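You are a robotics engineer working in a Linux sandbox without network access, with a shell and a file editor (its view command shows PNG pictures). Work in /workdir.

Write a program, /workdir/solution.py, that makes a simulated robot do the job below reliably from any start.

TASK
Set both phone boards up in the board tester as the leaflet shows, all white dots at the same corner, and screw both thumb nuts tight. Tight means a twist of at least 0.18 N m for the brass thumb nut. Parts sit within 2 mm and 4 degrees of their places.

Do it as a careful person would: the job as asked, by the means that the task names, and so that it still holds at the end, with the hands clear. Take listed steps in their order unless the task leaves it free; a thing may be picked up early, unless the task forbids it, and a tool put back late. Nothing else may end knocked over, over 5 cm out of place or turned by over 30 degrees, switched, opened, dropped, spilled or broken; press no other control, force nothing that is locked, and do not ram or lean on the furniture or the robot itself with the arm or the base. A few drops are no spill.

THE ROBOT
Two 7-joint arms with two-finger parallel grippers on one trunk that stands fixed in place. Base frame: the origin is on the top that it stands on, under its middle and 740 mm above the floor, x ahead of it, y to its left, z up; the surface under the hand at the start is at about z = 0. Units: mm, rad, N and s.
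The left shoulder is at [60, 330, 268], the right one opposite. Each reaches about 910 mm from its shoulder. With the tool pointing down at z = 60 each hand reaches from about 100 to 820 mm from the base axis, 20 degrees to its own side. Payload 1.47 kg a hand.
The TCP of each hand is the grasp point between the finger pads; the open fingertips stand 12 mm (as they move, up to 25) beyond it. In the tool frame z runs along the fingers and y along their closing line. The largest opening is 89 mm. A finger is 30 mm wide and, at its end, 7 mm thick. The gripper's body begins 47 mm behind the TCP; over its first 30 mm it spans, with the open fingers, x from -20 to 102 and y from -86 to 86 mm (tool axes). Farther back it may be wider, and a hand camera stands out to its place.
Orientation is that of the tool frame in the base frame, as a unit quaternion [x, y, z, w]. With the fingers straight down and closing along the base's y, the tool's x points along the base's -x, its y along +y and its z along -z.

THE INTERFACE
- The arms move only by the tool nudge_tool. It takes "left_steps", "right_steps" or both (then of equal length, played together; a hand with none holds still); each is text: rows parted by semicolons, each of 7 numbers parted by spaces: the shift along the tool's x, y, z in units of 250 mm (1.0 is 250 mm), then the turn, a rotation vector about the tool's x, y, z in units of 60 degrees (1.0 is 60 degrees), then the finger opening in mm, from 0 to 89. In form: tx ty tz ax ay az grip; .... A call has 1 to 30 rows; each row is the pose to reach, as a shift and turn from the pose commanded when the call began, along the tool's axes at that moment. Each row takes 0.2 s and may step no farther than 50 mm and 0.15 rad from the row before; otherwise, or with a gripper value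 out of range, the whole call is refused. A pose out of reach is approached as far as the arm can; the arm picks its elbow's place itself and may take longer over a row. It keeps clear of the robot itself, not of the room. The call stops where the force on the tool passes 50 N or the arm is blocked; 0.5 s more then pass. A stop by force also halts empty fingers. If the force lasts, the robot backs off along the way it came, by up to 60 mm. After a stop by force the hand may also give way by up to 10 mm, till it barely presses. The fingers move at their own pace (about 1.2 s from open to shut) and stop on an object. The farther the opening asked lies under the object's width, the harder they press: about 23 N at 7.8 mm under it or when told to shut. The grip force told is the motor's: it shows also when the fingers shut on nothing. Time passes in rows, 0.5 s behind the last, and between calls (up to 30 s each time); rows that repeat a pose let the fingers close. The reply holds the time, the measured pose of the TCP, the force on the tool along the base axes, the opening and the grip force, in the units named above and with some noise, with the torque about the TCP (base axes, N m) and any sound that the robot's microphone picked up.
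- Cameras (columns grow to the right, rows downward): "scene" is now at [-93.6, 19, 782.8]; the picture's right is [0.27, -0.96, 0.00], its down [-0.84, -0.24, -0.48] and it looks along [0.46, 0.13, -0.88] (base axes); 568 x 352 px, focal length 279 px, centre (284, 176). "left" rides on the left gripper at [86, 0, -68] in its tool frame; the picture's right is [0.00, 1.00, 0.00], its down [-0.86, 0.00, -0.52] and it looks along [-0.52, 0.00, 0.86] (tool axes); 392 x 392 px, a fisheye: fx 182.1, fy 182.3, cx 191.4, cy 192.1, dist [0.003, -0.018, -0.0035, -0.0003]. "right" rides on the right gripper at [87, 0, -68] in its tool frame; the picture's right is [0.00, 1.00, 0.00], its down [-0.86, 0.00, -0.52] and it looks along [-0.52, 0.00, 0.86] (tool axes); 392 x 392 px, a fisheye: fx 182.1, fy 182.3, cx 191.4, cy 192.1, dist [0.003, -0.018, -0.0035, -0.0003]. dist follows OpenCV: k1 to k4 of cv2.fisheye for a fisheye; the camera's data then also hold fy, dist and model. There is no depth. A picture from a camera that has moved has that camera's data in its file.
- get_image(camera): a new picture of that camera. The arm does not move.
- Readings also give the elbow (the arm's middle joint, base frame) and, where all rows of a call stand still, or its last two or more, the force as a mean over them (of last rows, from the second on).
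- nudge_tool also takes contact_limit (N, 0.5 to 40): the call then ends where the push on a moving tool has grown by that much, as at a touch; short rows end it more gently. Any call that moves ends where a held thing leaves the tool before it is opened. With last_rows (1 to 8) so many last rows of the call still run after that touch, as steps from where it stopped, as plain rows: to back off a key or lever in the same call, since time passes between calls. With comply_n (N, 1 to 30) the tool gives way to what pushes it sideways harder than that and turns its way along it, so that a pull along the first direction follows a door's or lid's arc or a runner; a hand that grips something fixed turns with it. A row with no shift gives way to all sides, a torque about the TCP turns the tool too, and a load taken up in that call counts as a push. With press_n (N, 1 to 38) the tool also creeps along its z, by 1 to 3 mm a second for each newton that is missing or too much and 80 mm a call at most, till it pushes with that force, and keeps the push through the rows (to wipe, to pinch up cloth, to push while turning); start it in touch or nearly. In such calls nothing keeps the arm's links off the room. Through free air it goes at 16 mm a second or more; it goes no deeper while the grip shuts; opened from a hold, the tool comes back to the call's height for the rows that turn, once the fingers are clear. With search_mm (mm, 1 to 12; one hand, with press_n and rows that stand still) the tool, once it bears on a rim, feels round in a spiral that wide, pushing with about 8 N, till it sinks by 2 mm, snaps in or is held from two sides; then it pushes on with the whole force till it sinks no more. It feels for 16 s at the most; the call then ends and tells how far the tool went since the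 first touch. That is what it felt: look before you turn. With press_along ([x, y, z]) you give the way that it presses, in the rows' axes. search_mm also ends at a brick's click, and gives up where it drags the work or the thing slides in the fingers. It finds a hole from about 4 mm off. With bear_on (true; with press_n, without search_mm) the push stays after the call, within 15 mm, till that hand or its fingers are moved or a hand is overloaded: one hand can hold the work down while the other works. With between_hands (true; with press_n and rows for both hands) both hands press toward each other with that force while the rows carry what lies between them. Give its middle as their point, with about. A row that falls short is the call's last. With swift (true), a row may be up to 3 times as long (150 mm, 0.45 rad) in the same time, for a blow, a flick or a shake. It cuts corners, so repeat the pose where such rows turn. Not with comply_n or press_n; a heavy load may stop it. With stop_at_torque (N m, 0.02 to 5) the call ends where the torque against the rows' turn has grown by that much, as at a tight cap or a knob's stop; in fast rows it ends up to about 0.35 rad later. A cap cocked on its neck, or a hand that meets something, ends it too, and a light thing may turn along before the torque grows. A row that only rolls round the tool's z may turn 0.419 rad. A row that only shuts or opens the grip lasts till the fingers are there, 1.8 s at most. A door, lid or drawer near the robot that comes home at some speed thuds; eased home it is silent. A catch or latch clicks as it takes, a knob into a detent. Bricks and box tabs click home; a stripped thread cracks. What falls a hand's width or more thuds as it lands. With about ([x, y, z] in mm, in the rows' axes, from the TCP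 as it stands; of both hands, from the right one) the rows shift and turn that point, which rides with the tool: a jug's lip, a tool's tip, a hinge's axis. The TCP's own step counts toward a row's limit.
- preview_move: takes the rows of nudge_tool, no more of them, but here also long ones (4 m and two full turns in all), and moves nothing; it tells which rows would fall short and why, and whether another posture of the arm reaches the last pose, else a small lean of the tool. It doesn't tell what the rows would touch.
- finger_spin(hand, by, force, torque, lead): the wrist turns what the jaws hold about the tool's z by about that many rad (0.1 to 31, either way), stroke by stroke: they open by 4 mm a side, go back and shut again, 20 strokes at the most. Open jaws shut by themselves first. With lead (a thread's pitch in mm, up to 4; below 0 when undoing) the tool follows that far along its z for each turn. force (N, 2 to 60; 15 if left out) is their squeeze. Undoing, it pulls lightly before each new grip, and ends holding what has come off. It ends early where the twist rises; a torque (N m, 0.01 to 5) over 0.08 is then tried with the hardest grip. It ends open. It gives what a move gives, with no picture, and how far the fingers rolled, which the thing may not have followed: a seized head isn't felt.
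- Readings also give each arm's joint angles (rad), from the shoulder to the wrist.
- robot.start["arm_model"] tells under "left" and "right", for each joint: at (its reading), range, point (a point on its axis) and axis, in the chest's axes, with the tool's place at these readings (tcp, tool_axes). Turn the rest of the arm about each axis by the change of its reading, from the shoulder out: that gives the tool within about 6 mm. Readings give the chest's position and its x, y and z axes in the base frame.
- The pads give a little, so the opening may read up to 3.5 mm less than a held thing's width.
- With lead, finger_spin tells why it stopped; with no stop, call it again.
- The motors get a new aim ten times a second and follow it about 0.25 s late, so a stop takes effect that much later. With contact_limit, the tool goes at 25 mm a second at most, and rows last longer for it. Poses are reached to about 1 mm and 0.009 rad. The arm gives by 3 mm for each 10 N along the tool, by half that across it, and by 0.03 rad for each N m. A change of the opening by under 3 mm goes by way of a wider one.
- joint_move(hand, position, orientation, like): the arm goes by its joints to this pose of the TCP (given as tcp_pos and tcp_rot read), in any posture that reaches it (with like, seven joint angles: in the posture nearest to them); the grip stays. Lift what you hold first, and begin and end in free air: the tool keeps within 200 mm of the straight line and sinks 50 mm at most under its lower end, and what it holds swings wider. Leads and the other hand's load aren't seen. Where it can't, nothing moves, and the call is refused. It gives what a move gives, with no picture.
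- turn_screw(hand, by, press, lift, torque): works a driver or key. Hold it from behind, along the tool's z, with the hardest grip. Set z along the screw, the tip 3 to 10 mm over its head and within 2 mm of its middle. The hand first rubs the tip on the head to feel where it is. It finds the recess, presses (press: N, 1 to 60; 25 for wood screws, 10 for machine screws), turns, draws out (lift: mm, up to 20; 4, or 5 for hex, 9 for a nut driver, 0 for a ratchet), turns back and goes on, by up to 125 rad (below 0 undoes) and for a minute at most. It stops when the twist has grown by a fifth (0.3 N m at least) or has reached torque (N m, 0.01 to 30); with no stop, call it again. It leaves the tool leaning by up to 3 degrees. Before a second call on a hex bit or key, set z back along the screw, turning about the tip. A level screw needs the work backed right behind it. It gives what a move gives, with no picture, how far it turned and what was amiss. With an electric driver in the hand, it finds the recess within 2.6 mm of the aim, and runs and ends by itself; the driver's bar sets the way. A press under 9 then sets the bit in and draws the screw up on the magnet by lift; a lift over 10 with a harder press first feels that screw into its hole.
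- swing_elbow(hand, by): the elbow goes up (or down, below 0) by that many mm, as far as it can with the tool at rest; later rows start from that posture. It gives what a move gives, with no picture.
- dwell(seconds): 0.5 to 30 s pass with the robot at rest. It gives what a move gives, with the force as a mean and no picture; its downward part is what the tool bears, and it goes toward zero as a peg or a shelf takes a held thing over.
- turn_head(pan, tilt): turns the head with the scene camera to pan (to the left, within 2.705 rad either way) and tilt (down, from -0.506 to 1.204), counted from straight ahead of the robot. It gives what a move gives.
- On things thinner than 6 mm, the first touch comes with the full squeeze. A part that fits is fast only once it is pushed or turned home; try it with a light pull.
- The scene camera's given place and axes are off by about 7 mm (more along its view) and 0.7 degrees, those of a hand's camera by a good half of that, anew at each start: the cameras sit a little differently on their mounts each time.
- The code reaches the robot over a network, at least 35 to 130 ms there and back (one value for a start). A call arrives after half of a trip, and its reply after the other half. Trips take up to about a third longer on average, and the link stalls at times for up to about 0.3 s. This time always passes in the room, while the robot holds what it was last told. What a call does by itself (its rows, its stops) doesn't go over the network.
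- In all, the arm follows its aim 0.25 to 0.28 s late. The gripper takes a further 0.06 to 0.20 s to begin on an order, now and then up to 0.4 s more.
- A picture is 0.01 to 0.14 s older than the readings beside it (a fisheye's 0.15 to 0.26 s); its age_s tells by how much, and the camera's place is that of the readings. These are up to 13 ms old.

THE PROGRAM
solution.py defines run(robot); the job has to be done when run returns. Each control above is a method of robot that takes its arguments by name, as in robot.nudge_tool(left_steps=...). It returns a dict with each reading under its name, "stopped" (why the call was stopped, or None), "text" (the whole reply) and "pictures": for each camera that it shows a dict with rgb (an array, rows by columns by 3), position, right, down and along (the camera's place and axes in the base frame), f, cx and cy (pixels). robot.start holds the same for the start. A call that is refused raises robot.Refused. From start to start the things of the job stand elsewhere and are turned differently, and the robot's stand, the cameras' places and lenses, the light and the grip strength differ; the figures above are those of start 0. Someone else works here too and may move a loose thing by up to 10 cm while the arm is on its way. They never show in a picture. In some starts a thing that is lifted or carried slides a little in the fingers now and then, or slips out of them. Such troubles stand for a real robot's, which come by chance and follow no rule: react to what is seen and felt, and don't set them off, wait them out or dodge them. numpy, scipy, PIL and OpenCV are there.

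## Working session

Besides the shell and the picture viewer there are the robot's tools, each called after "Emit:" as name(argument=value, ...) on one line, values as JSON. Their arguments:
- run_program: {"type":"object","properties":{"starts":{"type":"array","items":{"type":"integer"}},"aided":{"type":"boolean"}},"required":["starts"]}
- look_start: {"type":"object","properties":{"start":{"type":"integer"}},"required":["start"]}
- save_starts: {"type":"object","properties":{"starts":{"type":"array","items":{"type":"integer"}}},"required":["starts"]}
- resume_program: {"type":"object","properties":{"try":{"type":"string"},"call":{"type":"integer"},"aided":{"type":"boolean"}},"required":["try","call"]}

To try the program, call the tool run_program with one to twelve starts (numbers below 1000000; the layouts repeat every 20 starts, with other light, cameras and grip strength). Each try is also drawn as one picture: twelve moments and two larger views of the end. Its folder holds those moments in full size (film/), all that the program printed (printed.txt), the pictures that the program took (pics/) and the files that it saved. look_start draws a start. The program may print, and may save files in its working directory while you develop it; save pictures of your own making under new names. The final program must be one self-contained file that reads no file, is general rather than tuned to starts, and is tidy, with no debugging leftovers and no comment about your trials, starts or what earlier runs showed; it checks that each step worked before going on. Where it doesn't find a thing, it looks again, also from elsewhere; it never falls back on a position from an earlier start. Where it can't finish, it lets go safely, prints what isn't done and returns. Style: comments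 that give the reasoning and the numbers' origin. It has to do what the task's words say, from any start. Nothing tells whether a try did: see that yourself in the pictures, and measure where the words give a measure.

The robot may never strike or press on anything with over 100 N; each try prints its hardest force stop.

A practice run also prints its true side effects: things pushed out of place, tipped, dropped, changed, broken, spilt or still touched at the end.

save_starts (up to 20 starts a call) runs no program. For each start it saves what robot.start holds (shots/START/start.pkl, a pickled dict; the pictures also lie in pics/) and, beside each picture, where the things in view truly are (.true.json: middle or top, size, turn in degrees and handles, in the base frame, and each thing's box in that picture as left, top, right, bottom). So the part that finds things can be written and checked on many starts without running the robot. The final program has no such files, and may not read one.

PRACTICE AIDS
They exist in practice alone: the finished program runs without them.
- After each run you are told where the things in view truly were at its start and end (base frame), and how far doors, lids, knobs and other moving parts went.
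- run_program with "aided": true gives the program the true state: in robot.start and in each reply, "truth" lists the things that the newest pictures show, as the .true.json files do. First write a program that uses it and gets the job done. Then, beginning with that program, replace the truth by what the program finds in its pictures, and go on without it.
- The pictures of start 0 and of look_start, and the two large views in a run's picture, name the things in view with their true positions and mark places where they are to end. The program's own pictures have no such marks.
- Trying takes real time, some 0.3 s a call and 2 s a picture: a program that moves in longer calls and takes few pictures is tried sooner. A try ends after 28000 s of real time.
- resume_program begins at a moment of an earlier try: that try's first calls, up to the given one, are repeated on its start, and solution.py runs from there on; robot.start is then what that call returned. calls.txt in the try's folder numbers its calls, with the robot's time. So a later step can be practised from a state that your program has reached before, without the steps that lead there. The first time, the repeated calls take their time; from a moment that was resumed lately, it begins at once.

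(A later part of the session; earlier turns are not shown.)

```bash
cd /workdir; sed -n 460,900p src/d_job.py
```

```text
        upright as the hand can lean."""
        arm, load, held = self.arm, self.load, self.load.held
        needed = np.arctan2(held[0, 2], -held[2, 2])
        options = []
        if load.shape in self.homes:
            options += [(-100, [self.homes[load.shape] @ level((0, 0, 0), yaw) @ inv(held)])
                        for yaw in (0, np.pi)]
        for cost, place in self.free_spots(load.shape.length / 2):
            for lean in np.clip(needed, *SETTING_LEANS) * np.array([1, 0.75, 0.5, 0]):
                for yaw in rad(np.arange(0, 360, 20)):
                    tool = tool_pose((0, 0, 0), yaw, (0, lean, 0))
                    corners = hull(load.shape, tool @ held)
                    lowest = min(apply(tool, finger_corners(load.width, 1))[:, 2].min(),
                                 corners[:, 2].min())
                    options.append((cost / 4 + 15 * abs(needed - lean),
                                    [shifted(tool, place - (*corners.mean(0)[:2], lowest))]))
        tool, = self.choose(lambda _: options, [arm])
        arm.travel(at_height(tool, max(HOVER, tool[2, 3])))
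        arm.approach(shifted(tool, 12 * UP), 3)
        self.check_hold()
        arm.feel(shifted(tool, -4 * UP))
        self.let_go()

    def hand_over(self, shape):
        """Turn a part that lay upside down over: the other hand takes it from its other side,
        with 8 mm between its fingers and those that hold it."""
        giver, taker, load = self.arm, self.other(self.arm), self.load
        giver.rise(meeting(giver)[2, 3])
        giver.travel(meeting(giver))
        self.check_hold()
        part = giver.tool @ load.held @ pose(load.shape.top * UP) @ FLIP
        x, _, z = apply(inv(giver.tool), part[:3, 3])
        tool = giver.tool @ pose((38 * np.sign(x), 0, z - DEPTH + fingertip(load.width))) @ FLIP
        try:
            taker.grip(load.width + PLAY)
            taker.travel(tool @ pose(-80 * UP))
            taker.move(line(taker.tool, tool @ pose(-20 * UP), stride=15))
            if not taker.feel(tool):
                taker.settle(tool, 1)
                taker.grip(load.width - 8)
            if not taker.holds(load.width):
                raise Setback(f"the other hand did not get hold of the {shape.name}")
            self.arm, self.load = taker, Load(shape, inv(taker.tool) @ part)
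        finally:
            empty = self.other(self.arm)
            empty.grip(load.width + PLAY)
            empty.play(line(empty.tool, empty.tool @ pose(-80 * UP), stride=15))
            empty.grip(OPEN)
            empty.park()
            self.arm.travel(tool_pose(self.arm.tool[:3, 3], yaw_and_lean(self.arm.tool)[0]))

    def recover(self):
        """Empty the hand and bring it up, whatever went wrong. What has dropped is looked for
        under the hand."""
        arm, load = self.arm, self.load
        if load and not arm.holds(load.width):
            self.last_seen[load.shape.name] = level((*arm.tool[:2, 3], 0), yaw_of(arm.tool))
            self.load, self.shaken = None, True
        if self.load:
            arm.rise()
            self.put_back()
        elif arm:
            arm.grip(arm.gap + 12)
            arm.rise()
            arm.grip(OPEN)

    # ------------------------------------------------------------------------ the stack

    def close_in(self, shape):
        """Find a part and hover over it. Returns the face that is up, its pose, the grip to
        take it with, and whether that serves for the next step."""
        def options(arm):
            for cost, grip, serves in grips(shape, face):
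                take, put = where @ grip, self.tester @ pose(shape.seat * UP) @ grip
                poses = [take, viewpoint(arm, take, where, face)]
                if view:
                    cost += self.doubt(view, face, where, take)
                yield cost + 15, poses
                if serves and face is shape:
                    yield cost, poses + [put, viewpoint(arm, put, self.tester, SUPPORT[shape])]
                elif serves:
                    yield cost, poses + [meeting(arm)]

        for where in self.sightings(shape):
            face, view = shape, None
            try:
                for _ in range(6):
                    take, station, *onward = self.choose(options)
                    if not self.arm.calibrated:
                        self.calibrate()
                        view = None
                    elif view and close(self.arm.tool, station, 25, 0.25):
                        grip = inv(where) @ take
                        return face, self.second_look(view, face, where, take), grip, bool(onward)
                    else:
                        self.arm.travel(station)
                        view = self.arm.look()
                        face, where = self.examine_part(view, shape, where)
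            except Setback:
                continue
        raise Missing(f"the {shape.name} was not found within reach")

    def examine_part(self, view, shape, near):
        for face in (shape, UNDERSIDE[shape]):
            where = self.examine(view, face, near)
            if where is not None:
                self.close_ups = [view]
                self.last_seen[shape.name] = where
                return face, where
        raise Setback(f"the {shape.name} is not where it was seen")

    def second_look(self, view, face, where, tool):
        """One view may be 5 mm and 15 degrees out for a part that lies on no known level."""
        if grounded([view], face, where) is not None:
            return where
        self.arm.move(line(self.arm.tool, at_height(tool, self.arm.tool[2, 3])))
        views = [view, self.arm.look()]
        fit = measure(views, face, where)
        if not believable(view, face, fit):
            return where
        flat = grounded(views, face, fit.where)
        return fit.where if flat is None else flat

    def put_board(self, shape):
        """The fingertips land on the plate, or on the pocket's 3 mm walls, with the board
        just over the pocket; let go there, it slips in between the walls."""
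        arm = self.arm
        target = self.aim(pose(shape.seat * UP))
        landing = at_height(target, max(target[2, 3], shape.seat + fingertip(shape.width)))
        arm.approach(shifted(landing, 6.5 * UP))
        arm.feel(shifted(landing, -1 * UP))
        if arm.tool[2, 3] > landing[2, 3] + 5:
            raise Setback(f"the {shape.name} met something over its pocket")
        arm.settle(at_height(target, arm.tool[2, 3]), 0.5)
        self.let_go()

    def put_plate(self, shape):
        """The holes catch the posts' pointed ends within 1 mm. That is about as well as the
        arm can be aimed, so a plate that lands on the ends (17 mm and more over its seat) is
        pressed on, or else felt home. The fingertips land before it does, and it slides down
        the rest of the way."""
        arm = self.arm
        target = self.aim(pose(shape.seat * UP))
        arm.approach(shifted(target, (POST_TOP + 2 - shape.seat) * UP))
        for search in (None, 0, 3, 4, 0):
            on_ends = (arm.tool @ self.load.held)[2, 3] > THREAD_TOP
            if search is not None:
                arm.press(search if on_ends else 0)
            arm.feel(at_height(arm.tool, target[2, 3] - 3))
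            self.check_hold()
            if arm.tool[2, 3] < target[2, 3] + DEPTH + 5:
                return self.let_go()
        raise Setback(f"the {shape.name} does not go onto the posts")

    def sits(self, shape):
        """Tell whether a part lies in its place; coax a board that lies just beside it."""
        for _ in range(4):
            view, stack = self.inspect(shape)
            seat = stack @ pose(shape.seat * UP)
            fit = fit_edges([view], shape, seat, FLAT if shape in BOARDS else ANY_HEIGHT)
            near = (believable(view, shape, fit) and abs(fit.where[2, 3] - seat[2, 3]) < 4
                    and close(at_height(fit.where, seat[2, 3]), seat, 2, rad(2.5)))
            if shape not in BOARDS:     # the posts leave a plate no other place so near
                return near and dot_contrast(view, shape, fit.where) > 0.08
            where = fit.where if near else self.examine(view, shape, seat)
            if where is None or apart(where, seat) > 25 or abs(yaw_of(inv(seat) @ where)) > rad(20):
                return False
            if self.press_home(shape, where, seat):
                return True
        return False

    def press_home(self, shape, where, seat):
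        """Touch a board with the shut fingertips and tell whether it lies in its pocket; on a
        wall it stands 2.5 mm higher. From there it is slid on, as the fingertips grip it better
        than the plate does. They go 4 mm farther than needed, since up to 3.5 are lost in the
        give of arm and pads, and the far wall stops it."""
        arm = self.arm
        turn = np.pi * (where[:3, 0] @ arm.tool[:3, 0] < 0)
        start, end = (grip_pose((*item[:2, 3], shape.seat + CHIP_TOP), yaw_of(item) + turn, 0, 0)
                      for item in (where, seat))
        arm.grip(4)
        arm.move(line(arm.tool, at_height(start, arm.tool[2, 3])))
        arm.approach(shifted(start, 9 * UP), 3)
        touched = arm.feel(shifted(start, -3 * UP))
        home = touched and abs(arm.tool[2, 3] - start[2, 3]) < 1.3
        if touched and not home:
            way = (end[:3, 3] - start[:3, 3]) / (apart(end, start) + 1e-6)
            end = at_height(shifted(end, 4 * way), arm.tool[2, 3])
            arm.play([arm.tool] * 3 + line(arm.tool, end, stride=0.5) + [end], press_n=3)
        arm.rise()
        arm.grip(OPEN)
        return home

    def stack_next(self):
        shape = STACK[self.stacked]
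        face, where, grip, serves = self.close_in(shape)
        on_tester = apart(where, self.tester) < 60 and where[2, 3] > BASE_TOP - 5
        if on_tester and face is shape:
            if self.sits(shape):
                self.stacked += 1
                return
            face, where, grip, serves = self.close_in(shape)
        # A plate that has dropped, or stands off its seat, may have a board askew under it.
        covers_board = shape in (PIN, PRESSURE)
        shaken, self.shaken = self.shaken, on_tester
        if covers_board and shaken and not on_tester:
            self.stacked -= 1
            return
        # It is no help to put a part back where it can only be taken awkwardly.
        if serves and abs(grip[0, 3]) < 1 and not on_tester:
            self.homes.setdefault(shape, where)
        elif shape in self.homes and apart(where, self.homes[shape]) < 20:
            del self.homes[shape]
        self.take(face, where, where @ grip, DEPTH + max(face.top - 3, 2))
        if not serves or (covers_board and on_tester):
            raise Setback(f"the {shape.name} has to be set down and taken anew")
        if face is not shape:
            self.hand_over(shape)
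            raise Setback(f"the {shape.name} lay upside down")
        if shape in BOARDS:
            self.put_board(shape)
        else:
            self.put_plate(shape)
        if not self.sits(shape):
            raise Setback(f"the {shape.name} is not in its place")
        self.stacked, self.shaken = self.stacked + 1, False

    # ------------------------------------------------------------------------ the nuts

    def measure_nut(self, near):
        """A loose nut's pose, from one view from above and one from the side."""
        near = stood_up(near)
        for _ in range(4):
            above = self.look_at(NUT, near, leans=(0, 20))
            if not self.arm.calibrated:
                self.calibrate()
                continue
            near, before = self.examine(above, NUT, near), near
            if near is None:
                raise Setback("the thumb nut is not where it was seen")
            if apart(near, before) < 20:
                break
        else:
            raise Setback("the thumb nut does not keep its place")
        yaw = yaw_and_lean(above.tool)[0]
        self.arm.travel(*self.choose(lambda arm: [
            (abs(turn), [tool_pose((*near[:2, 3], HOVER - 10), yaw + turn)])
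            for turn in np.arange(-3, 3.1, 0.5)], [self.arm]))
        views = self.close_ups = [above, self.arm.look()]
        where, misfit = fit_nut(views, apply(near, HEAD_MIDDLE * UP))
        # Its silhouette hardly tells which way up a nut stands, but its edges do. Those of a nut
        # on its head score 0.76 and more if it is, and else under 0.6.
        fit = fit_edges(views, NUT_ON_HEAD, shifted(stood_up(where), 3 * UP), ANY_HEIGHT)
        if fit.quality > 0.68:
            return fit.where @ pose(NUT_HEIGHT * UP) @ FLIP
        fit = fit_edges(views, NUT, stood_up(where), ANY_HEIGHT)
        if fit.quality > 0.75:
            flat = grounded(views, NUT, fit.where)
            return fit.where if flat is None else flat
        if misfit > 0.08:
            raise Setback("the two views of the thumb nut do not agree")
        return stood_up(where) if tilt_of(where) < UPRIGHT else where

    def fetch_nut(self):
        """Take a loose nut. Returns False if it had tipped over and has been stood up."""
        for near in self.sightings(NUT):
            try:
                where = self.measure_nut(near)
                tool, = self.choose(lambda arm: [
                    (cost + self.doubt(self.close_ups[0], NUT, where, tool) / 3, [tool])
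                    for cost, tool in nut_grips(where)], [self.arm])
                break
            except Setback:
                continue
        else:
            raise Missing("no loose thumb nut was found within reach")
        upright = tilt_of(where) < UPRIGHT
        self.homes.pop(NUT, None)
        if upright:
            where = self.homes[NUT] = level(where[:3, 3], yaw_of(tool))
        self.last_seen[NUT.name] = where
        self.arm.travel(at_height(tool, HOVER - 10))
        self.take(NUT, where, tool, 6.5 if upright else 3.5)
        if not upright:
            self.put_back()
        return upright

    def over_post(self, post):
        """A nut's place on a post, turned so that a hand that holds it can begin a stroke."""
        def options(arm):
            for twist in np.arange(-2.4, 2.5, 0.3):
                yaw = arm.bearing(seat) + twist
                tool = grip_pose(apply(seat, (HUB_HEIGHT + 2) * UP), yaw, 0, NUT.width)
                yield (3 * abs(twist - SPIN_TWIST),
                       [tool, viewpoint(arm, tool, self.tester, BASE)])

        seat = self.tester @ pose((post, 0, NUT.seat))
        tool, _ = self.choose(options, [self.arm])
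        return level((post, 0, NUT.seat), yaw_of(inv(self.tester) @ tool))

    def put_nut(self, post):
        """A nut that has found the post's end sinks to where the thread begins."""
        arm = self.arm
        target = self.aim(self.over_post(post))
        arm.approach(shifted(target, (POST_TOP + 2 - NUT.seat) * UP))
        for _ in range(2):
            arm.feel(at_height(arm.tool, target[2, 3]))
            if (arm.tool @ self.load.held)[2, 3] > POST_TOP + 3:
                raise Setback("the thumb nut has slid down in the fingers")
            arm.press(search=3)
            self.check_hold()
            if (arm.tool @ self.load.held)[2, 3] < THREAD_TOP + 2.5:
                self.load = None
                self.started.add(post)
                del self.last_seen[NUT.name]
                return
        raise Setback("the thumb nut does not go onto its post")

    def inspect_nut(self, post):
        """Look at a nut on its post from above and, with the hand over it, from the side.
        Returns how far it stands over its seat, and the tool's pose for turning it."""
        arm = self.arm
        grip = self.over_post(post) @ grip_pose((0, 0, HUB_HEIGHT + 2), 0, 0, NUT.width)
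        arm.rise()
        arm.grip(OPEN)
        for _ in range(3):
            arm.travel(viewpoint(arm, self.tester @ grip, self.tester, BASE))
            view = arm.look()
            stack, steady = self.measure_stack(view, NUT)
            if steady:
                break
        else:
            raise Setback("the tester does not keep its place")
        arm.move(line(arm.tool, at_height(stack @ grip, arm.tool[2, 3])))
        seats = [self.tester @ pose((post, 0, NUT.seat + z)) for z in (0, 3, 6)]
        fit = best_fit([view, arm.look()], NUT, seats, ANY_HEIGHT)
        if fit.quality < 0.55 or apart(fit.where, seats[0]) > 4:
            self.started.discard(post)
            raise Setback("the thumb nut is not on its post")
        return fit.where[2, 3] - NUT.seat, self.tester @ grip

    def reach_for_nut(self, tool):
        """Bring the open fingers round a nut that is on its post."""
        arm = self.arm
        arm.grip(NUT.width + 12)
        arm.approach(tool)
        if arm.tool[2, 3] > tool[2, 3] + 3:
            raise Setback("the fingers met something on the way to the thumb nut")
        arm.settle(tool, 0.8)

    def turn_next(self):
        """The hand sinks a little too fast as it turns, so it is set anew for each bout. The
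        heights seen are up to 1.7 mm too great."""
        post, torque = self.turns[0]
        if post in self.started:
            height, tool = self.inspect_nut(post)
            self.reach_for_nut(tool)
        elif any(self.fetch_nut() for _ in range(5)):
            height = THREAD_TOP - NUT.seat
            self.put_nut(post)
        else:
            raise Setback("the thumb nut does not stay upright")
        for _ in range(BOUTS):
            halfway = 2 * np.pi * max(height - 2.5, 0.2) / THREAD_PITCH
            tight = self.arm.spin(31 if torque else min(halfway, 31), torque or TIGHT)
            if torque and height < 2:
                torque = ENOUGH     # the fingers may have slipped all through that bout
            height, tool = self.inspect_nut(post)
            if (tight and height < 3) if torque else height < 4.6:
                self.turns.pop(0)
                return
            self.reach_for_nut(tool)
            if tight and height >= 3:
                self.arm.spin(-2 * np.pi, TIGHT)
                raise Setback("the thumb nut jams before it is down")
        raise Setback("the thumb nut does not come tight")

    # ------------------------------------------------------------------------ the whole

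    def step(self):
        """Do the next thing that is to be done."""
        if self.leaflet is None:
            self.locate_leaflet()
        elif not (self.arm and self.arm.calibrated):
            self.calibrate()
        elif self.tester_lost:
            self.find_tester()
        elif self.arm.wound:
            self.arm.park()
        elif self.stacked < len(STACK):
            self.stack_next()
        else:
            self.turn_next()

    def work(self):
        setbacks, trouble = 0, False
        while self.turns:
            try:
                if trouble:
                    self.recover()
                trouble = False
                self.step()
            except (Setback, Missing, self.robot.Refused) as reason:
                setbacks += SETBACKS / 3 if isinstance(reason, Missing) else 1
                trouble = True
                if setbacks >= SETBACKS:
                    raise Unfinished(f"too many attempts failed, the last as {reason}") from reason
                print(f"Trying again: {reason}")

    def stand_clear(self):
        """Leave the hand empty and high over the work."""
        try:
            self.recover()
        except (Setback, self.robot.Refused):
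            # What cannot be taken back to its place is set down right under the hand.
            self.arm.feel(at_height(self.arm.tool, 0))
            self.arm.grip(self.arm.gap + 12)
        if self.arm:
            self.arm.play(line(self.arm.tool, at_height(self.arm.tool, 220), stride=20))

    def left_to_do(self):
        parts = [f"the {shape.name} is not in place" for shape in STACK[self.stacked:]]
        loose = len({post for post, _ in self.turns})
        return "; ".join([*parts, f"{loose} of the thumb nuts may not be tight"])


def run(robot):
    job = Job(robot)
    try:
        job.work()
        print("Both boards are set up in the tester and both thumb nuts are tight.")
    except Unfinished as reason:
        print(f"Not finished, as {reason}. Not done: {job.left_to_do()}.")
    finally:
        job.stand_clear()
```

```bash
cd /workdir; cat src/b_vision.py; cat src/dev.py
```

```text
# ---------------------------------------------------------------------------- pictures
# Pictures are balanced so that the table mat has this colour; grey things then come out
# neutral whatever the light and the camera's cast.
MAT = np.array([107.5, 152.4, 127.5])
# Per colour: share of red, share of green, spread of those, range of brightness (mat = 1).
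COLOURS = {
    "mat": (0.277, 0.393, 0.022, 0.3, 2.0),
    "wood": (0.425, 0.338, 0.026, 0.3, 2.5),
    "grey": (0.333, 0.333, 0.025, 0.8, 9.0),
    "black": (0.325, 0.328, 0.030, 0.2, 0.85),
    "orange": (0.560, 0.310, 0.045, 0.4, 2.5),
    "red": (0.690, 0.170, 0.075, 0.3, 2.5),
    "blue": (0.190, 0.270, 0.070, 0.3, 2.0),
    "green": (0.260, 0.440, 0.050, 0.25, 1.4),
    "bare green": (0.215, 0.462, 0.040, 0.25, 0.9),
    "copper": (0.450, 0.310, 0.035, 0.7, 3.0),
    "brass": (0.500, 0.390, 0.050, 0.15, 3.0),
}


def likeness(image, colour):
    """From 0 to 1: how much each pixel of a balanced image looks like that colour."""
    red, green, spread, darkest, brightest = COLOURS[colour]
    total = image.sum(-1) + 1e-3
    off = np.hypot(image[..., 0] / total - red, image[..., 1] / total - green) / spread
    bright = total / MAT.sum()
    gate = np.clip(np.minimum(bright / darkest - 1, 1 - bright / brightest) * 5 + 0.5, 0, 1)
    return (gate / (1 + (off / 1.5) ** 4)).astype(np.float32)


def balanced(rgb):
    """The white gripper body, always at the picture's foot, gives a first balance that is
    good enough to pick out the mat; the mat then sets colour and brightness."""
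    image = rgb.astype(np.float32)
    rows, columns = image.shape[:2]
    body = image[int(0.86 * rows):int(0.94 * rows), int(0.4 * columns):int(0.6 * columns)]
    rough = image / np.median(body.reshape(-1, 3), axis=0)
    red, green, blue = np.moveaxis(rough, -1, 0)
    mat = (green > 1.2 * red) & (green > 1.07 * blue) & (green < 1.4 * blue) & (green > 0.25)
    if mat.sum() < 500:
        return (rough * 225).astype(np.float32)
    return (image / np.median(image[mat], axis=0) * MAT).astype(np.float32)


def camera_pose(picture):
    axes = np.array([picture["right"], picture["down"], picture["along"]]).T
    return pose(picture["position"], Rotation.from_matrix(axes).as_rotvec())


class View:
    """A hand camera's picture with what is needed to measure in it."""

    def __init__(self, picture, mount, correction, opening):
        self.lens = picture
        self.image = balanced(picture["rgb"])
        self.given = camera_pose(picture)
        self.tool = self.given @ inv(mount)
        self.opening = opening
        self.correct(correction)

    def correct(self, correction):
        """Set the camera's true pose, and mask what the hand itself hides."""
        self.camera = self.given @ correction
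        rows, columns = self.image.shape[:2]
        v, u = np.mgrid[:rows, :columns]
        # The image circle ends 195 px from the centre, the gripper's body begins 115 px
        # below it.
        u, v = (u - self.lens["cx"]) / self.lens["f"], (v - self.lens["cy"]) / self.lens["f"]
        self.free = ((np.hypot(u, v) < 1.02) & (v < 0.6)).astype(np.uint8)
        for side in (1, -1):
            self.hide(apply(self.tool, finger_corners(self.opening, side)))

    def hide(self, corners):
        hull = cv2.convexHull(np.round(self.project(corners)).astype(np.int32))
        cv2.fillConvexPoly(self.free, hull, 0)
        cv2.polylines(self.free, [hull], True, 0, 4)

    def project(self, points, camera=None):
        """Pixels of points in the base frame, by OpenCV's fisheye model."""
        camera = self.camera if camera is None else camera
        local = (points - camera[:3, 3]) @ camera[:3, :3]
        radius = np.hypot(local[..., 0], local[..., 1]) + 1e-9
        angle = np.minimum(np.arctan2(radius, local[..., 2]), 1.5)
        bent = angle * np.polyval([*self.lens["dist"][::-1], 1], angle ** 2) / radius
        return np.stack([self.lens["cx"] + self.lens["f"] * bent * local[..., 0],
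                         self.lens["cy"] + self.lens["fy"] * bent * local[..., 1]], -1)

    def shows(self, pixels):
        return map_coordinates(self.free, [pixels[..., 1], pixels[..., 0]], order=0) > 0

    def colours(self, pixels):
        where = [pixels[..., 1], pixels[..., 0]]
        return np.stack([map_coordinates(self.image[..., c], where, order=1, mode="nearest")
                         for c in range(3)], -1)

    def plan(self, area, z, grain, frame=pose()):
        """A frame's plane at height z as a map (rows along y, columns along x): each cell's
        place, its colour, and whether the picture shows it."""
        x, y = np.meshgrid(np.arange(area[0], area[1], grain), np.arange(area[2], area[3], grain))
        places = apply(frame, np.stack([x, y, np.full(x.shape, float(z))], -1))
        pixels = self.project(places).astype(np.float32)
        image = cv2.remap(self.image, pixels, None, cv2.INTER_LINEAR)
        return places, image, cv2.remap(self.free, pixels, None, cv2.INTER_NEAREST) > 0


# ---------------------------------------------------------------------------- finding

def stencil(polygon, yaw, reach, grain):
    """A turned polygon as a mask of 2 * reach + 1 cells a side."""
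    mask = np.zeros((2 * reach + 1, 2 * reach + 1), np.uint8)
    corners = (polygon @ level((0, 0, 0), yaw)[:2, :2].T / grain + reach) * 16
    cv2.fillPoly(mask, [np.round(corners).astype(np.int32)], 1, shift=4)
    return mask


def mean_under(field, mask):
    return cv2.filter2D(field, -1, mask.astype(np.float32) / max(mask.sum(), 1),
                        borderType=cv2.BORDER_CONSTANT)


def template_score(fields, shape, yaw, grain):
    """For each cell, how well the shape fits there at this yaw: the share of its face in the
    right colours, less that of a border (3 to 9 mm out, clear of the blur) in them."""
    reach = int((norm(shape.outline, axis=1).max() + 13) / grain) + 1
    face = stencil(shape.outline, yaw, reach, grain)
    away = cv2.distanceTransform(1 - face, cv2.DIST_L2, 3) * grain
    border = (away > 3) & (away <= 9)
    regions = {}
    for colour, polygon in shape.patches:
        patch = stencil(polygon, yaw, reach, grain)
        face = face * (1 - patch)
        if colour:
            regions[colour] = regions.get(colour, 0) | patch
    regions[shape.colour] = face
    shares = [mean_under(fields[colour], mask).clip(0) for colour, mask in regions.items()]
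    # The ground may well share one colour with a board, but not all of them.
    spill = np.min([mean_under(fields[colour], border) for colour in regions], axis=0)
    return np.prod(shares, axis=0) ** (1 / min(len(shares), 2)) - len(shares) * spill


def colour_fields(shape, image, seen):
    """The likeness of a map to each of the shape's colours. The mat is kept out of the signal
    board's green. What is hidden counts a little: a part may lie half behind a finger."""
    names = {shape.colour} | {colour for colour, _ in shape.patches if colour}
    other = 1 - likeness(image, "mat")
    return {name: np.where(seen, likeness(image, name) * other, np.float32(0.3)) for name in names}


def colour_score(view, shape, where):
    """The template's score at just this pose."""
    _, image, seen = view.plan((-100, 101, -100, 101), shape.top, 2.0, where)
    return template_score(colour_fields(shape, image, seen), shape, 0, 2.0)[50, 50]


def spot(view, shape, area, z, allowed):
    """Search a view for a shape whose top lies near height z. Returns (score, pose) for the
    best few places; allowed(places) tells where the shape may be."""
    grain = 2.0 if area[1] - area[0] < 300 or shape.width < 30 else 3.0
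    places, image, seen = view.plan(area, z, grain)
    fields = colour_fields(shape, image, seen)
    length = norm(shape.outline, axis=1).max()
    step = rad(4 if length > 50 else 7.5)
    yaws = [0.0] if shape is NUT else np.arange(0, np.pi if length > 50 else 2 * np.pi, step)
    best, best_yaw = np.zeros(seen.shape), np.zeros(seen.shape)
    for yaw in yaws:
        score = template_score(fields, shape, yaw, grain)
        best_yaw[score > best] = yaw
        best = np.maximum(best, score)
    best *= allowed(places) & seen
    found = []
    while len(found) < 4 and best.max() > 0.1:
        cell = np.unravel_index(np.argmax(best), best.shape)
        found.append((float(best[cell]), level(places[cell] - shape.top * UP, best_yaw[cell])))
        best[norm(places - places[cell], axis=2) < 1.5 * length] = 0
    return found


def dot_contrast(view, shape, where):
    """How much brighter the dot's place is than its surround (0 if hidden). The base's bare
    metal may shine as bright as its dot, so there the lettering on the dot's side counts too."""
    def brightness(points):
        pixels = view.project(apply(where, [(x, y, shape.top) for x, y in points]))
        return view.colours(pixels).min(-1).mean() if view.shows(pixels).all() else np.nan

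    pairs = [(disc(*shape.dot, 5.2, 8), disc(*shape.dot, 1.5, 8))]
    if shape is BASE:
        pairs.append([[(x, y) for x in range(-35, 36, 2) for y in rows]
                      for rows in ([-37], [-32, -41.5])])
    return np.nansum([1 - brightness(dark) / (brightness(light) + 1e-3) for dark, light in pairs])


def find_leaflet(view):
    """(score, pose) of the middle of the leaflet's foot, x pointing into the leaflet: a
    straight edge with mat before it, paper behind it and mat again past its ends."""
    grain = 4.0
    places, image, seen = view.plan((300, 800, -500, 750), 0, grain)
    mat, paper = likeness(image, "mat") * seen, likeness(image, "grey") * seen
    reach = int((LEAFLET_HALF + 60) / grain)
    best = (0.0, None)
    for yaw in rad(np.arange(-24, 25, 1.5)):
        def mean(field, *limits):
            return mean_under(field, stencil(box(*limits), yaw, reach, grain))
        half = LEAFLET_HALF
        score = (mean(paper, 2, 16, -half, half) - mean(paper, -16, -2, -half, half)
                 - mean(mat, 2, 100, -half, half)
                 - 0.25 * mean(paper, 2, 16, half, half + 40)
                 - 0.25 * mean(paper, 2, 16, -half - 40, -half))
        cell = np.unravel_index(np.argmax(score), score.shape)
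        if score[cell] > best[0]:
            best = (float(score[cell]), level(places[cell], yaw))
    return best


# ---------------------------------------------------------------------------- measuring

def find_edges(view, shape, where, reach):
    """Look for each of the shape's edges within reach pixels of where it is expected.
    Returns the model points that should show, where each was seen, the direction in which
    that tells something, and whether a clear edge was there."""
    points, depth = shape.edges[:, :3], shape.edges[:, 5]
    normals = np.c_[shape.edges[:, 3:5], np.zeros(len(points))]
    eye = apply(inv(where), view.camera[:3, 3]) - points
    side = depth * (eye * normals).sum(1) / eye[:, 2]   # the side face's width as seen
    usable = (side < 0.4) | (side > 5)      # a narrow glimpse of it blurs into the edge
    pixels = view.project(apply(where, points))
    along = view.project(apply(where, points + 0.1 * np.cross(UP, normals))) - pixels
    across = along[:, ::-1] * (1, -1) / (norm(along, axis=1)[:, None] + 1e-9)
    offsets = np.arange(-reach - 2, reach + 2.01, 0.25)
    lines = pixels[:, None] + across[:, None] * offsets[:, None]
    usable &= view.shows(pixels)
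    colours = view.colours(lines)
    slope = norm(gaussian_filter1d(colours, 2.0, axis=1, order=1), axis=2) * 4 * view.shows(lines)
    peak = np.zeros(slope.shape, bool)
    peak[:, 1:-1] = (slope[:, 1:-1] >= slope[:, :-2]) & (slope[:, 1:-1] > slope[:, 2:])
    merit = slope * peak * np.exp(-0.5 * (offsets / reach) ** 2) * (np.abs(offsets) <= reach)
    # A neighbour's edge may be the stronger one; it lacks the shape's colour 2 px to one side.
    own = likeness(colours, shape.colour)
    own = np.maximum(np.roll(own, 8, axis=1), np.roll(own, -8, axis=1))
    best = np.clip(np.argmax(merit * (0.3 + own), axis=1), 1, len(offsets) - 2)
    before, top, after = (slope[np.arange(len(best)), best + k] for k in (-1, 0, 1))
    offset = offsets[best] + 0.125 * (before - after) / np.minimum(before - 2 * top + after, -1e-6)
    clear = merit.max(1) > 7    # the pictures' grain gives slopes of about 3 a pixel
    seen = pixels + across * np.clip(offset, -reach, reach)[:, None]
    return points[usable], seen[usable], across[usable], clear[usable]


@dataclass
class Fit:
    where: np.ndarray
    quality: float          # share of the expected edge points seen within 0.7 px
    count: int              # number of those points
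    correction: np.ndarray  # further correction of the camera's pose

    @property
    def good(self):
        return self.quality > 0.6 and self.count > 20


# How far a fit may leave its starting pose, as standard deviations of x, y, z and the turns.
FLAT = (30, 30, 0.01, 1e-4, 1e-4, 0.5)
ANY_HEIGHT = (30, 30, 10, 1e-4, 1e-4, 0.5)
ANY_POSE = (30, 30, 10, 0.2, 0.2, 0.5)
UNMOVED = (2, 2, 2, 1e-4, 1e-4, 0.03)   # keeps a thing from sliding along edges with hidden ends
# The camera sees a held thing at 45 degrees and cannot well tell its height from its x. Only
# its weight pulls on it, so what has changed since the grasp is put down to its height.
JUST_TAKEN = (3, 1, 1, 0.01, 0.005, 0.01)
IN_HAND = (1e-3, 0.5, 5, 1e-4, 0.002, 1e-4)
# The task puts the hand cameras' mounting error at a good half of 7 mm and 0.7 degrees.
MOUNT_SPREAD = (4, 4, 4, 0.01, 0.01, 0.01)


def fit_edges(views, shape, start, spread, reaches=(4, 2.5, 1.5, 1.5), calibrate=False):
    """Move the shape (and, to calibrate, the camera on its mount) till its edges lie on
    those in the views."""
    spread = np.array([*spread, *(MOUNT_SPREAD if calibrate else ())], float)
    if shape.name == NUT.name:
        spread[5] = 1e-4    # a round thing's turn does not show
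    cameras = [view.camera for view in views]

    def unpack(x):
        x = x * spread
        return start @ pose(x[:3], x[3:6]), pose(x[6:9], x[9:]) if calibrate else np.eye(4)

    def misses(x):
        where, correction = unpack(x)
        return np.concatenate([
            ((view.project(apply(where, points), camera @ correction) - seen) * across).sum(1)
            for view, camera, (points, seen, across, _) in zip(views, cameras, edges)])

    x = np.zeros(len(spread))
    for reach in reaches:
        where, correction = unpack(x)
        edges = []
        for view, camera in zip(views, cameras):
            view.camera = camera @ correction
            edges.append(find_edges(view, shape, where, reach))
            view.camera = camera
        clear = np.concatenate([item[3] for item in edges])
        if clear.sum() < 8:
            return Fit(start, 0.0, 0, np.eye(4))
        # Neighbouring points err alike, so the prior counts as if a point were good to 0.6 px.
        x = least_squares(lambda x: np.r_[misses(x)[clear], 0.6 * x], x, x_scale="jac",
                          loss="cauchy", f_scale=reach / 3.5, max_nfev=15).x
    hits = clear & (np.abs(misses(x)) < 0.7)
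    where, correction = unpack(x)
    return Fit(where, float(hits.mean()), int(hits.sum()), correction)


def best_fit(views, shape, starts, spread):
    return max((fit_edges(views, shape, start, spread, (4, 2.5, 1.5)) for start in starts),
               key=lambda fit: fit.quality * (fit.count > 20))


def turned_to_dot(views, shape, fit, spread):
    """The fit or its half turn, whichever has the dot in its place. A dot stands out by 0.3
    at least, and a bare corner by under 0.05."""
    if not shape.dot:
        return fit
    options = (fit.where, fit.where @ level((0, 0, 0), np.pi))
    contrasts = [dot_contrast(views[0], shape, option) for option in options]
    if max(contrasts) - max(min(contrasts), 0) < 0.15:
        return Fit(fit.where, 0.0, 0, np.eye(4))
    return fit_edges(views, shape, options[np.argmax(contrasts)], spread, (2, 1.5))


def measure(views, shape, rough):
    """The best fit near a rough pose: lying flat if that fits, else leaning on something."""
    starts = [level(apply(rough, (x, 0, 0)), yaw_of(rough)) for x in (0, -3, 3)]
    flat = turned_to_dot(views, shape, best_fit(views, shape, starts, ANY_HEIGHT), ANY_HEIGHT)
    if flat.quality > 0.93 or shape is BASE:
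        return flat
    starts = [flat.where @ pose(turn=(x, y, 0)) for x in (-0.25, 0, 0.25) for y in (-0.2, 0, 0.2)]
    leaning = best_fit(views, shape, [rough, *starts], ANY_POSE)
    leaning = turned_to_dot(views, shape, leaning, ANY_POSE)
    return leaning if leaning.quality > flat.quality + 0.05 else flat


def believable(view, shape, fit):
    """Edges fit by chance here and there, but not with the right colours between them (true
    fits score 0.38 and more, false ones under 0.2), nor at a height where things can lie."""
    return (fit.good and -15 < fit.where[2, 3] < 70 and tilt_of(fit.where) < rad(65)
            and colour_score(view, shape, fit.where) > 0.3)


def nut_patch(view, near):
    """The pixels round a nut near this point, with how surely each shows brass and how
    surely the bore. Lit or shaded, brass has a blue share under 0.16; wood has 0.25."""
    share = view.image / (view.image.sum(-1, keepdims=True) + 1e-3)
    brass = np.clip((0.23 - share[..., 2]) / 0.07, 0, 1) * (share[..., 1] > 0.34) * view.free
    size = 15 * view.lens["f"] / norm(view.camera[:3, 3] - near)
    bright = view.image.mean(-1)
    kernel = cv2.getStructuringElement(cv2.MORPH_ELLIPSE, (int(0.6 * size) | 1,) * 2)
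    dip = 1 - bright / (cv2.morphologyEx(bright, cv2.MORPH_CLOSE, kernel) + 1)
    grid = np.mgrid[:brass.shape[0], :brass.shape[1]][::-1].reshape(2, -1).T
    middle = view.project(near)
    for _ in range(4):      # slide onto the middle of the brass
        close = grid[norm(grid - middle, axis=1) < 1.2 * size]
        weight = brass[close[:, 1], close[:, 0]] + 1e-6
        middle = weight @ close / weight.sum() if len(close) else middle
    pixels = grid[(norm(grid - middle, axis=1) < 1.3 * size) & (grid.sum(1) % 2 == 0)]
    pixels = pixels[view.shows(pixels)]
    brass, dip = (field[pixels[:, 1], pixels[:, 0]] for field in (brass, dip))
    return middle, pixels, brass, brass * np.clip(3 * dip - 0.4, 0, 1)


def fit_nut(views, near):
    """A nut's pose however it lies, from its silhouette and its bore in a few views.
    Returns the pose and the mean squared misfit."""
    ways = disc(0, 0, 1, 24)
    rim = np.c_[ways, np.zeros(24)]
    head = np.vstack([rim * NUT_RADIUS + z * UP for z in (HUB_HEIGHT, NUT_HEIGHT)])
    hub = np.vstack([rim * HUB_RADIUS + z * UP for z in (0, HUB_HEIGHT)])
    patches = [nut_patch(view, near) for view in views]
    if min(len(patch[1]) for patch in patches) < 50:
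        return level(near, 0), 1.0
    centre = least_squares(lambda point: np.concatenate(
        [view.project(point) - patch[0] for view, patch in zip(views, patches)]), near).x
    reaches = [patch[1] @ ways.T for patch in patches]

    def placed(x, axis):
        return (pose(centre + x[:3], turn_between(UP, axis)) @ pose(turn=(*x[3:], 0))
                @ pose(-9.7 * UP))     # the middle of its bulk is 9.7 above its foot

    def misfit(x, axis):
        where = placed(x, axis)
        rows = []
        for view, reach, (_, _, brass, dark) in zip(views, reaches, patches):
            def inside(points):
                limits = (view.project(apply(where, points)) @ ways.T).max(0)
                return 0.5 - 0.5 * np.tanh((reach - limits).max(1))
            from_above = apply(inv(where), view.camera[:3, 3])[2] > HEAD_MIDDLE
            rows += [np.maximum(inside(head), inside(hub)) - brass,
                     inside(rim * BORE_RADIUS + NUT_HEIGHT * from_above * UP) - dark]
        return np.concatenate(rows)

    axes = [-UP] + [np.array([*(way * np.sin(tilt)), np.cos(tilt)])
                    for tilt in rad((30, 60, 90, 120)) for way in disc(0, 0, 1, 12)]
    axes.sort(key=lambda axis: norm(misfit(np.zeros(5), axis)))
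    results = [(least_squares(misfit, np.zeros(5), args=(axis,), x_scale=(1, 1, 1, 0.1, 0.1),
                              max_nfev=15), axis) for axis in [UP] + axes[:5]]
    best, axis = min(results, key=lambda item: item[0].cost)
    return placed(best.x, axis), float(np.mean(best.fun ** 2))

# ---- dev hooks
import pickle, time, os, traceback
np.set_printoptions(precision=2, suppress=True, linewidth=170)
DEV = dict(n=0, truth={}, t=0.0, t0=time.time(), robot=None)
def desc(T): return '[%.2f %.2f %.2f] yaw %.2f tilt %.1f' % (*T[:3, 3], np.degrees(yaw_of(T)), np.degrees(tilt_of(T)))
def tdesc(T):
    y, l = yaw_and_lean(T)
    return '[%.1f %.1f %.1f] yaw %.1f lean %s' % (*T[:3, 3], np.degrees(y), np.degrees(l[:2]).round(1))
def log(*a): print('%6.1f' % DEV['t'], *a, flush=True)
class Spy:
    def __init__(s, r): s.r = r; s.start = r.start; s.Refused = r.Refused; s.calls = 0
    def __getattr__(s, name):
        f = getattr(s.r, name)
        def g(**kw):
            rep = f(**kw); s.calls += 1
            DEV['t'] = rep.get('t', DEV['t'])
            if name == 'get_image' and rep.get('truth'): DEV['truth'] = rep['truth']
            if name == 'swing_elbow':
                h = kw['hand']; log('#%d' % s.calls, 'ELBOW', rep[h + '_elbow'], rep[h + '_tcp_pos'], rep[h + '_joint angles'], rep['stopped'])
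            elif name in ('finger_spin', 'joint_move'):
                log('#%d' % s.calls, name, kw, '\n      ' + ' | '.join(l for l in rep['text'].split('\n') if not l.startswith(('chest', 'head', 'right' if kw['hand'] == 'left' else 'left'))))
            elif name == 'nudge_tool':
                extra = [l for l in rep['text'].split('\n') if not l.startswith(('chest', 'head', 'right', 'left', 't:', 'stops so far'))]
                if extra and not (len(extra) == 1 and 'changed by as much' in extra[0]): log('#%d' % s.calls, 'TEXT', extra)
            elif name == 'preview_move' and 'every row' not in rep['text']:
                log('   preview:', rep['text'][:230].replace('\n', ' '))
            return rep
        return g
_look = Arm.look
def look(self):
    v = _look(self); DEV['n'] += 1; v.n = DEV['n']
    pickle.dump(dict(pic=v.lens, mount=self.mount, correction=self.correction, gap=self.gap, truth=DEV['truth']), open('v_%03d.pkl' % v.n, 'wb'))
    log('#%d' % self.robot.calls, 'look', v.n, self.side, tdesc(v.tool), 'j7 %.0f' % np.degrees(self.reading('joint angles')[6]), 'elbow z %.0f' % self.reading('elbow')[2], 'WOUND' if self.wound else '')
    return v
Arm.look = look
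_feel = Arm.feel
def feel(self, end, *a, **k):
    start = self.tool; r = _feel(self, end, *a, **k)
    log('#%d' % self.robot.calls, '  feel from', start[:3, 3] - end[:3, 3], 'TOUCH' if r else 'free', 'miss', self.tool[:3, 3] - end[:3, 3], 'rot', np.degrees(turn_of(self.tool @ inv(end))), 'z %.1f' % self.tool[2, 3], 'F', self.reading('wrist_force'), 'gap', self.gap)
    return r
Arm.feel = feel
_approach = Arm.approach
def approach(self, end, *a):
    c = self.robot.calls; _approach(self, end, *a)
    log('#%d' % self.robot.calls, '  approach in %d calls' % (self.robot.calls - c), 'miss', self.tool[:3, 3] - end[:3, 3], 'rot', np.degrees(turn_of(self.tool @ inv(end))))
Arm.approach = approach
_grip = Arm.grip
def grip(self, o):
    _grip(self, o); log('  grip %.1f' % o, 'gap', self.gap, 'force', self.reading('finger_force'), 'F', self.reading('wrist_force'), 'z %.1f' % self.tool[2, 3])
Arm.grip = grip
def truth_of(shape, near):
    c = [t for t in DEV['truth'] or [] if shape.name in t['name']]
    if not c: return ''
    t = min(c, key=lambda t: norm(np.array(t['centre'][:2]) - near[:2, 3]))
    return 'TRUE %s yaw %s tilt %s z %s' % (t['centre'][:2], t['yaw'], t['tilt'], t['foot_top_z'])
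_depth = [0]
def logged(name):
    f = globals()[name]
    def g(*a, **k):
        _depth[0] += 1
        try: r = f(*a, **k)
        finally: _depth[0] -= 1
        if _depth[0] == 0:
            sh = a[1] if isinstance(a[1], Shape) else NUT
            if isinstance(r, Fit):
                log('  ', name, sh.name + ('(u)' if sh in (*UNDERSIDE.values(), NUT_ON_HEAD) else ''), desc(r.where), 'q %.2f n %d' % (r.quality, r.count), truth_of(sh, r.where), ('corr %s %s' % (r.correction[:3, 3], np.degrees(turn_of(r.correction)))) if k.get('calibrate') else '')
            elif name == 'spot':
                log('  ', name, sh.name, ['%.2f %s' % (sc, w[:2, 3]) for sc, w in r])
            elif name == 'fit_nut':
                log('  ', name, desc(r[0]), 'axis', r[0][:3, 2], 'misfit %.4f' % r[1], truth_of(NUT, r[0]))
        return r
    globals()[name] = g
for _n in ('fit_edges', 'measure', 'spot', 'fit_nut', 'measure_held'):
    if _n in globals(): logged(_n)
_press = Arm.press
def press(self, search=0):
    s = self.tool; _press(self, search); log('#%d' % self.robot.calls, '  press', search, 'went', self.tool[:3, 3] - s[:3, 3], 'F', self.reading('wrist_force'))
Arm.press = press
_settle = Arm.settle
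def settle(self, end, *a):
    c = self.robot.calls; _settle(self, end, *a)
    log('  settle in %d calls' % (self.robot.calls - c), 'miss', self.tool[:3, 3] - end[:3, 3])
Arm.settle = settle
def _wrap_load(name):
    f = getattr(Load, name)
    def g(self, view):
        h = self.held; r = f(self, view); T = view.tool @ self.held
        if name == 'follow': log('SLIDE', self.shape.name, desc(inv(h) @ self.held), 'q %.2f' % r.quality)
        log('  ', name, 'held says', desc(T), 'bias', (self.seen[:3, 3] - self.held[:3, 3]), truth_of(self.shape, T)); return r
    setattr(Load, name, g)
_wrap_load('note'); _wrap_load('follow')
_inspect = Job.inspect
_best_fit = best_fit
def best_fit(view, shape, starts, spread):
    _depth[0] += 1; f = _best_fit(view, shape, starts, spread); _depth[0] -= 1
    if _depth[0] == 0: log('   best_fit', shape.name, desc(f.where), 'q %.2f' % f.quality)
    return f
def inspect(self, shape):
    view, stack = _inspect(self, shape); seat = stack @ pose(shape.seat * UP)
    if shape is not NUT:
        _depth[0] += 1; f = fit_edges([view], shape, seat, FLAT if shape in BOARDS else ANY_HEIGHT); _depth[0] -= 1
        log('OFF', shape.name, desc(inv(seat) @ f.where), 'q %.2f' % f.quality, 'dot %.2f' % dot_contrast(view, shape, f.where) if shape.dot else '', truth_of(shape, seat))
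    return view, stack
Job.inspect = inspect
def traced(name):
    f = getattr(Job, name)
    def g(self, *a, **k):
        log('>>', name, *[x.name if isinstance(x, Shape) else x if np.ndim(x) == 0 and not isinstance(x, (View, list, Arm)) else '' for x in a if not isinstance(x, list)])
        r = f(self, *a, **k)
        if name in ('press_home', 'sits', 'fetch_nut'): log('<<', name, r)
        if name == 'inspect_nut': log('<< nut height %.2f' % r[0], truth_of(NUT, r[1]))
        return r
    setattr(Job, name, g)
for _n in ('survey', 'calibrate', 'take', 'put_back', 'hand_over', 'second_look', 'recover', 'press_home', 'sits', 'fetch_nut', 'put_nut', 'inspect_nut', 'reach_for_nut'): traced(_n)
_setback = Setback.__init__
def setback(self, *a): _setback(self, *a); log('SETBACK', *a)
Setback.__init__ = setback
_run = run
def run(robot):
    spy = Spy(robot)
    try: (experiment if 'experiment' in globals() else _run)(spy)
    except Exception: print(traceback.format_exc())
    log('END real %.0f s, calls %d, looks %d' % (time.time() - DEV['t0'], spy.calls, DEV['n']))
    print((' ' * 399 + '.') * 7)
```

```bash
cd /workdir; for s in 23 30 31; do echo "== $s"; grep -n -B14 -A3 "did not close on the thumb" runs/022_start$s/printed.txt | cut -c1-210; done
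```

```text
== 23
220- 311.6    spot thumb nut ['0.74 [ 344. -150.]', '0.67 [ 492. -186.]', '0.10 [ 396. -142.]']
221- 315.7 #309 look 33 left [413.5 -137.3 99.7] yaw -162.2 lean [0.2 0.1] j7 -117 elbow z 494 
222- 315.7    spot thumb nut ['0.80 [ 340. -148.]', '0.24 [ 472. -180.]', '0.14 [378. -32.]', '0.13 [ 392. -136.]']
223- 318.3 #314 look 34 left [340.7 -148.1 89.7] yaw -162.5 lean [-0.3 -0. ] j7 -110 elbow z 507 
224- 318.3    fit_nut [338.45 -148.59 9.61] yaw 1.83 tilt 8.1 axis [ 0.14 -0.01  0.99] misfit 0.0200 TRUE [340.0, -150.0] yaw -162.0 tilt 0 z [9.0, 24.0]
225- 318.3    fit_edges thumb nut(u) [340.09 -149.19 15.18] yaw -0.00 tilt 0.0 q 0.54 n 64 TRUE [340.0, -150.0] yaw -162.0 tilt 0 z [9.0, 24.0] 
226- 318.3    fit_edges thumb nut [340.10 -149.09 8.76] yaw 0.00 tilt 0.0 q 0.97 n 84 TRUE [340.0, -150.0] yaw -162.0 tilt 0 z [9.0, 24.0] 
227- 318.3    fit_edges thumb nut [340.04 -149.11 9.00] yaw 0.00 tilt 0.0 q 0.97 n 84 TRUE [340.0, -150.0] yaw -162.0 tilt 0 z [9.0, 24.0] 
228- 320.2 >> take thumb nut   6.5
229- 321.8   grip 36.0 gap 36.7 force 0.0 F [0.0, -0.9, 0.5] z 90.9
230- 326.3 #322   approach in 4 calls miss [-1.24 -0.19  1.08] rot [-0.    0.    0.15]
231- 329.3 #323   feel from [-1.24 -0.19 16.73] free miss [ 0.46 -0.49 -0.17] rot [-0.    0.   -0.42] z 37.0 F [-0.1, 0.0, 0.5] gap 36.7
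232- 330.0   settle in 1 calls miss [ 0.26 -0.49  0.28]
233- 331.3   grip 18.0 gap 18.6 force 0.0 F [-0.1, -0.3, -1.6] z 38.1
234: 331.3 SETBACK the fingers did not close on the thumb nut
235:Trying again: the fingers did not close on the thumb nut
236- 331.3 >> recover
237- 332.5   grip 30.6 gap 30.4 force 0.1 F [0.0, -0.5, 0.3] z 38.0
238- 335.7   grip 89.0 gap 88.2 force 0.2 F [0.5, -0.2, -0.6] z 99.7
== 30
333- 569.7    spot thumb nut ['0.67 [ 432. -166.]']
334- 573.9 #465 look 44 left [365.7 -182.2 98.6] yaw 16.2 lean [0.1 0.4] j7 88 elbow z 482 
335- 573.9    spot thumb nut ['0.71 [ 438. -162.]', '0.12 [468. -72.]', '0.11 [354. -62.]', '0.11 [ 452. -176.]']
336- 577.1 #470 look 45 left [438.7 -164.5 90.0] yaw 44.6 lean [ 0.1 -0. ] j7 106 elbow z 464 
337- 577.1    fit_nut [439.63 -161.20 10.32] yaw -0.05 tilt 3.9 axis [-0.03 -0.06  1.  ] misfit 0.0304 TRUE [439.0, -161.0] yaw -95.0 tilt 0 z [9.0, 24.0]
338- 577.1    fit_edges thumb nut(u) [439.10 -162.15 15.86] yaw 0.00 tilt 0.0 q 0.47 n 56 TRUE [439.0, -161.0] yaw -95.0 tilt 0 z [9.0, 24.0] 
339- 577.1    fit_edges thumb nut [439.03 -162.17 9.66] yaw 0.00 tilt 0.0 q 0.86 n 75 TRUE [439.0, -161.0] yaw -95.0 tilt 0 z [9.0, 24.0] 
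340- 577.1    fit_edges thumb nut [438.84 -162.31 9.00] yaw 0.00 tilt 0.0 q 0.87 n 76 TRUE [439.0, -161.0] yaw -95.0 tilt 0 z [9.0, 24.0] 
341- 585.6 >> take thumb nut   6.5
342- 587.2   grip 36.0 gap 35.7 force 0.0 F [0.3, 0.9, 0.7] z 91.1
343- 591.9 #479   approach in 4 calls miss [0.36 0.41 0.18] rot [0.09 0.13 0.04]
344- 594.7 #480   feel from [ 0.36  0.41 15.83] free miss [-0.74  0.01 -0.47] rot [-0.04  0.23  0.04] z 36.7 F [0.0, 0.0, -0.7] gap 35.7
345- 596.4   settle in 2 calls miss [ 0.36  0.51 -0.22]
346- 597.8   grip 18.0 gap 17.4 force 0.0 F [0.2, -0.5, 0.2] z 37.5
347: 597.8 SETBACK the fingers did not close on the thumb nut
348:Trying again: the fingers did not close on the thumb nut
349- 597.8 >> recover
350- 598.8   grip 29.4 gap 29.6 force 0.0 F [-0.1, -0.5, -0.3] z 37.4
351- 602.4   grip 89.0 gap 89.1 force 0.1 F [-0.4, -0.2, 0.2] z 100.6
== 31
260- 502.1    spot thumb nut ['0.75 [ 248. -142.]', '0.12 [408. -22.]', '0.11 [292. -24.]']
261- 507.7 #363 look 35 left [173.1 -141.4 99.4] yaw 0.4 lean [ 0.2 -0. ] j7 87 elbow z 540 
262- 507.7    spot thumb nut ['0.76 [ 244. -140.]', '0.14 [284. -16.]']
263- 510.7 #368 look 36 left [245.8 -142.3 87.9] yaw 0.3 lean [-0.4 -0.4] j7 81 elbow z 529 
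264- 510.7    fit_nut [244.38 -139.45 16.15] yaw -0.03 tilt 169.0 axis [-0.19 -0.01 -0.98] misfit 0.0151 TRUE [243.0, -139.0] yaw 121.0 tilt 0 z [0.0, 15.0]
265- 510.7    fit_edges thumb nut(u) [243.79 -139.54 6.45] yaw 0.00 tilt 0.0 q 0.50 n 59 TRUE [243.0, -139.0] yaw 121.0 tilt 0 z [0.0, 15.0] 
266- 510.7    fit_edges thumb nut [243.64 -139.58 -0.28] yaw 0.00 tilt 0.0 q 0.98 n 85 TRUE [243.0, -139.0] yaw 121.0 tilt 0 z [0.0, 15.0] 
267- 510.7    fit_edges thumb nut [243.74 -139.57 -0.00] yaw -0.00 tilt 0.0 q 0.98 n 85 TRUE [243.0, -139.0] yaw 121.0 tilt 0 z [0.0, 15.0] 
268- 513.2 >> take thumb nut   6.5
269- 514.8   grip 36.0 gap 36.5 force 0.0 F [0.6, -0.1, 0.5] z 89.8
270- 520.3 #376   approach in 4 calls miss [-0.34  0.17 -0.12] rot [ 0.23  0.11 -0.23]
271- 523.1 #377   feel from [-0.34  0.17 15.53] free miss [-0.54 -0.73  0.63] rot [-0.34 -0.   -0.23] z 28.8 F [-0.3, -1.3, -0.1] gap 36.5
272- 524.0   settle in 1 calls miss [0.36 0.57 0.08]
273- 525.3   grip 18.0 gap 18.4 force 0.2 F [0.5, -0.1, 0.4] z 28.9
274: 525.3 SETBACK the fingers did not close on the thumb nut
275:Trying again: the fingers did not close on the thumb nut
276- 525.3 >> recover
277- 526.4   grip 30.4 gap 30.2 force 0.1 F [0.3, -0.4, 0.0] z 28.9
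278- 529.7   grip 89.0 gap 88.7 force 0.1 F [-0.5, 0.9, 1.0] z 97.7
```

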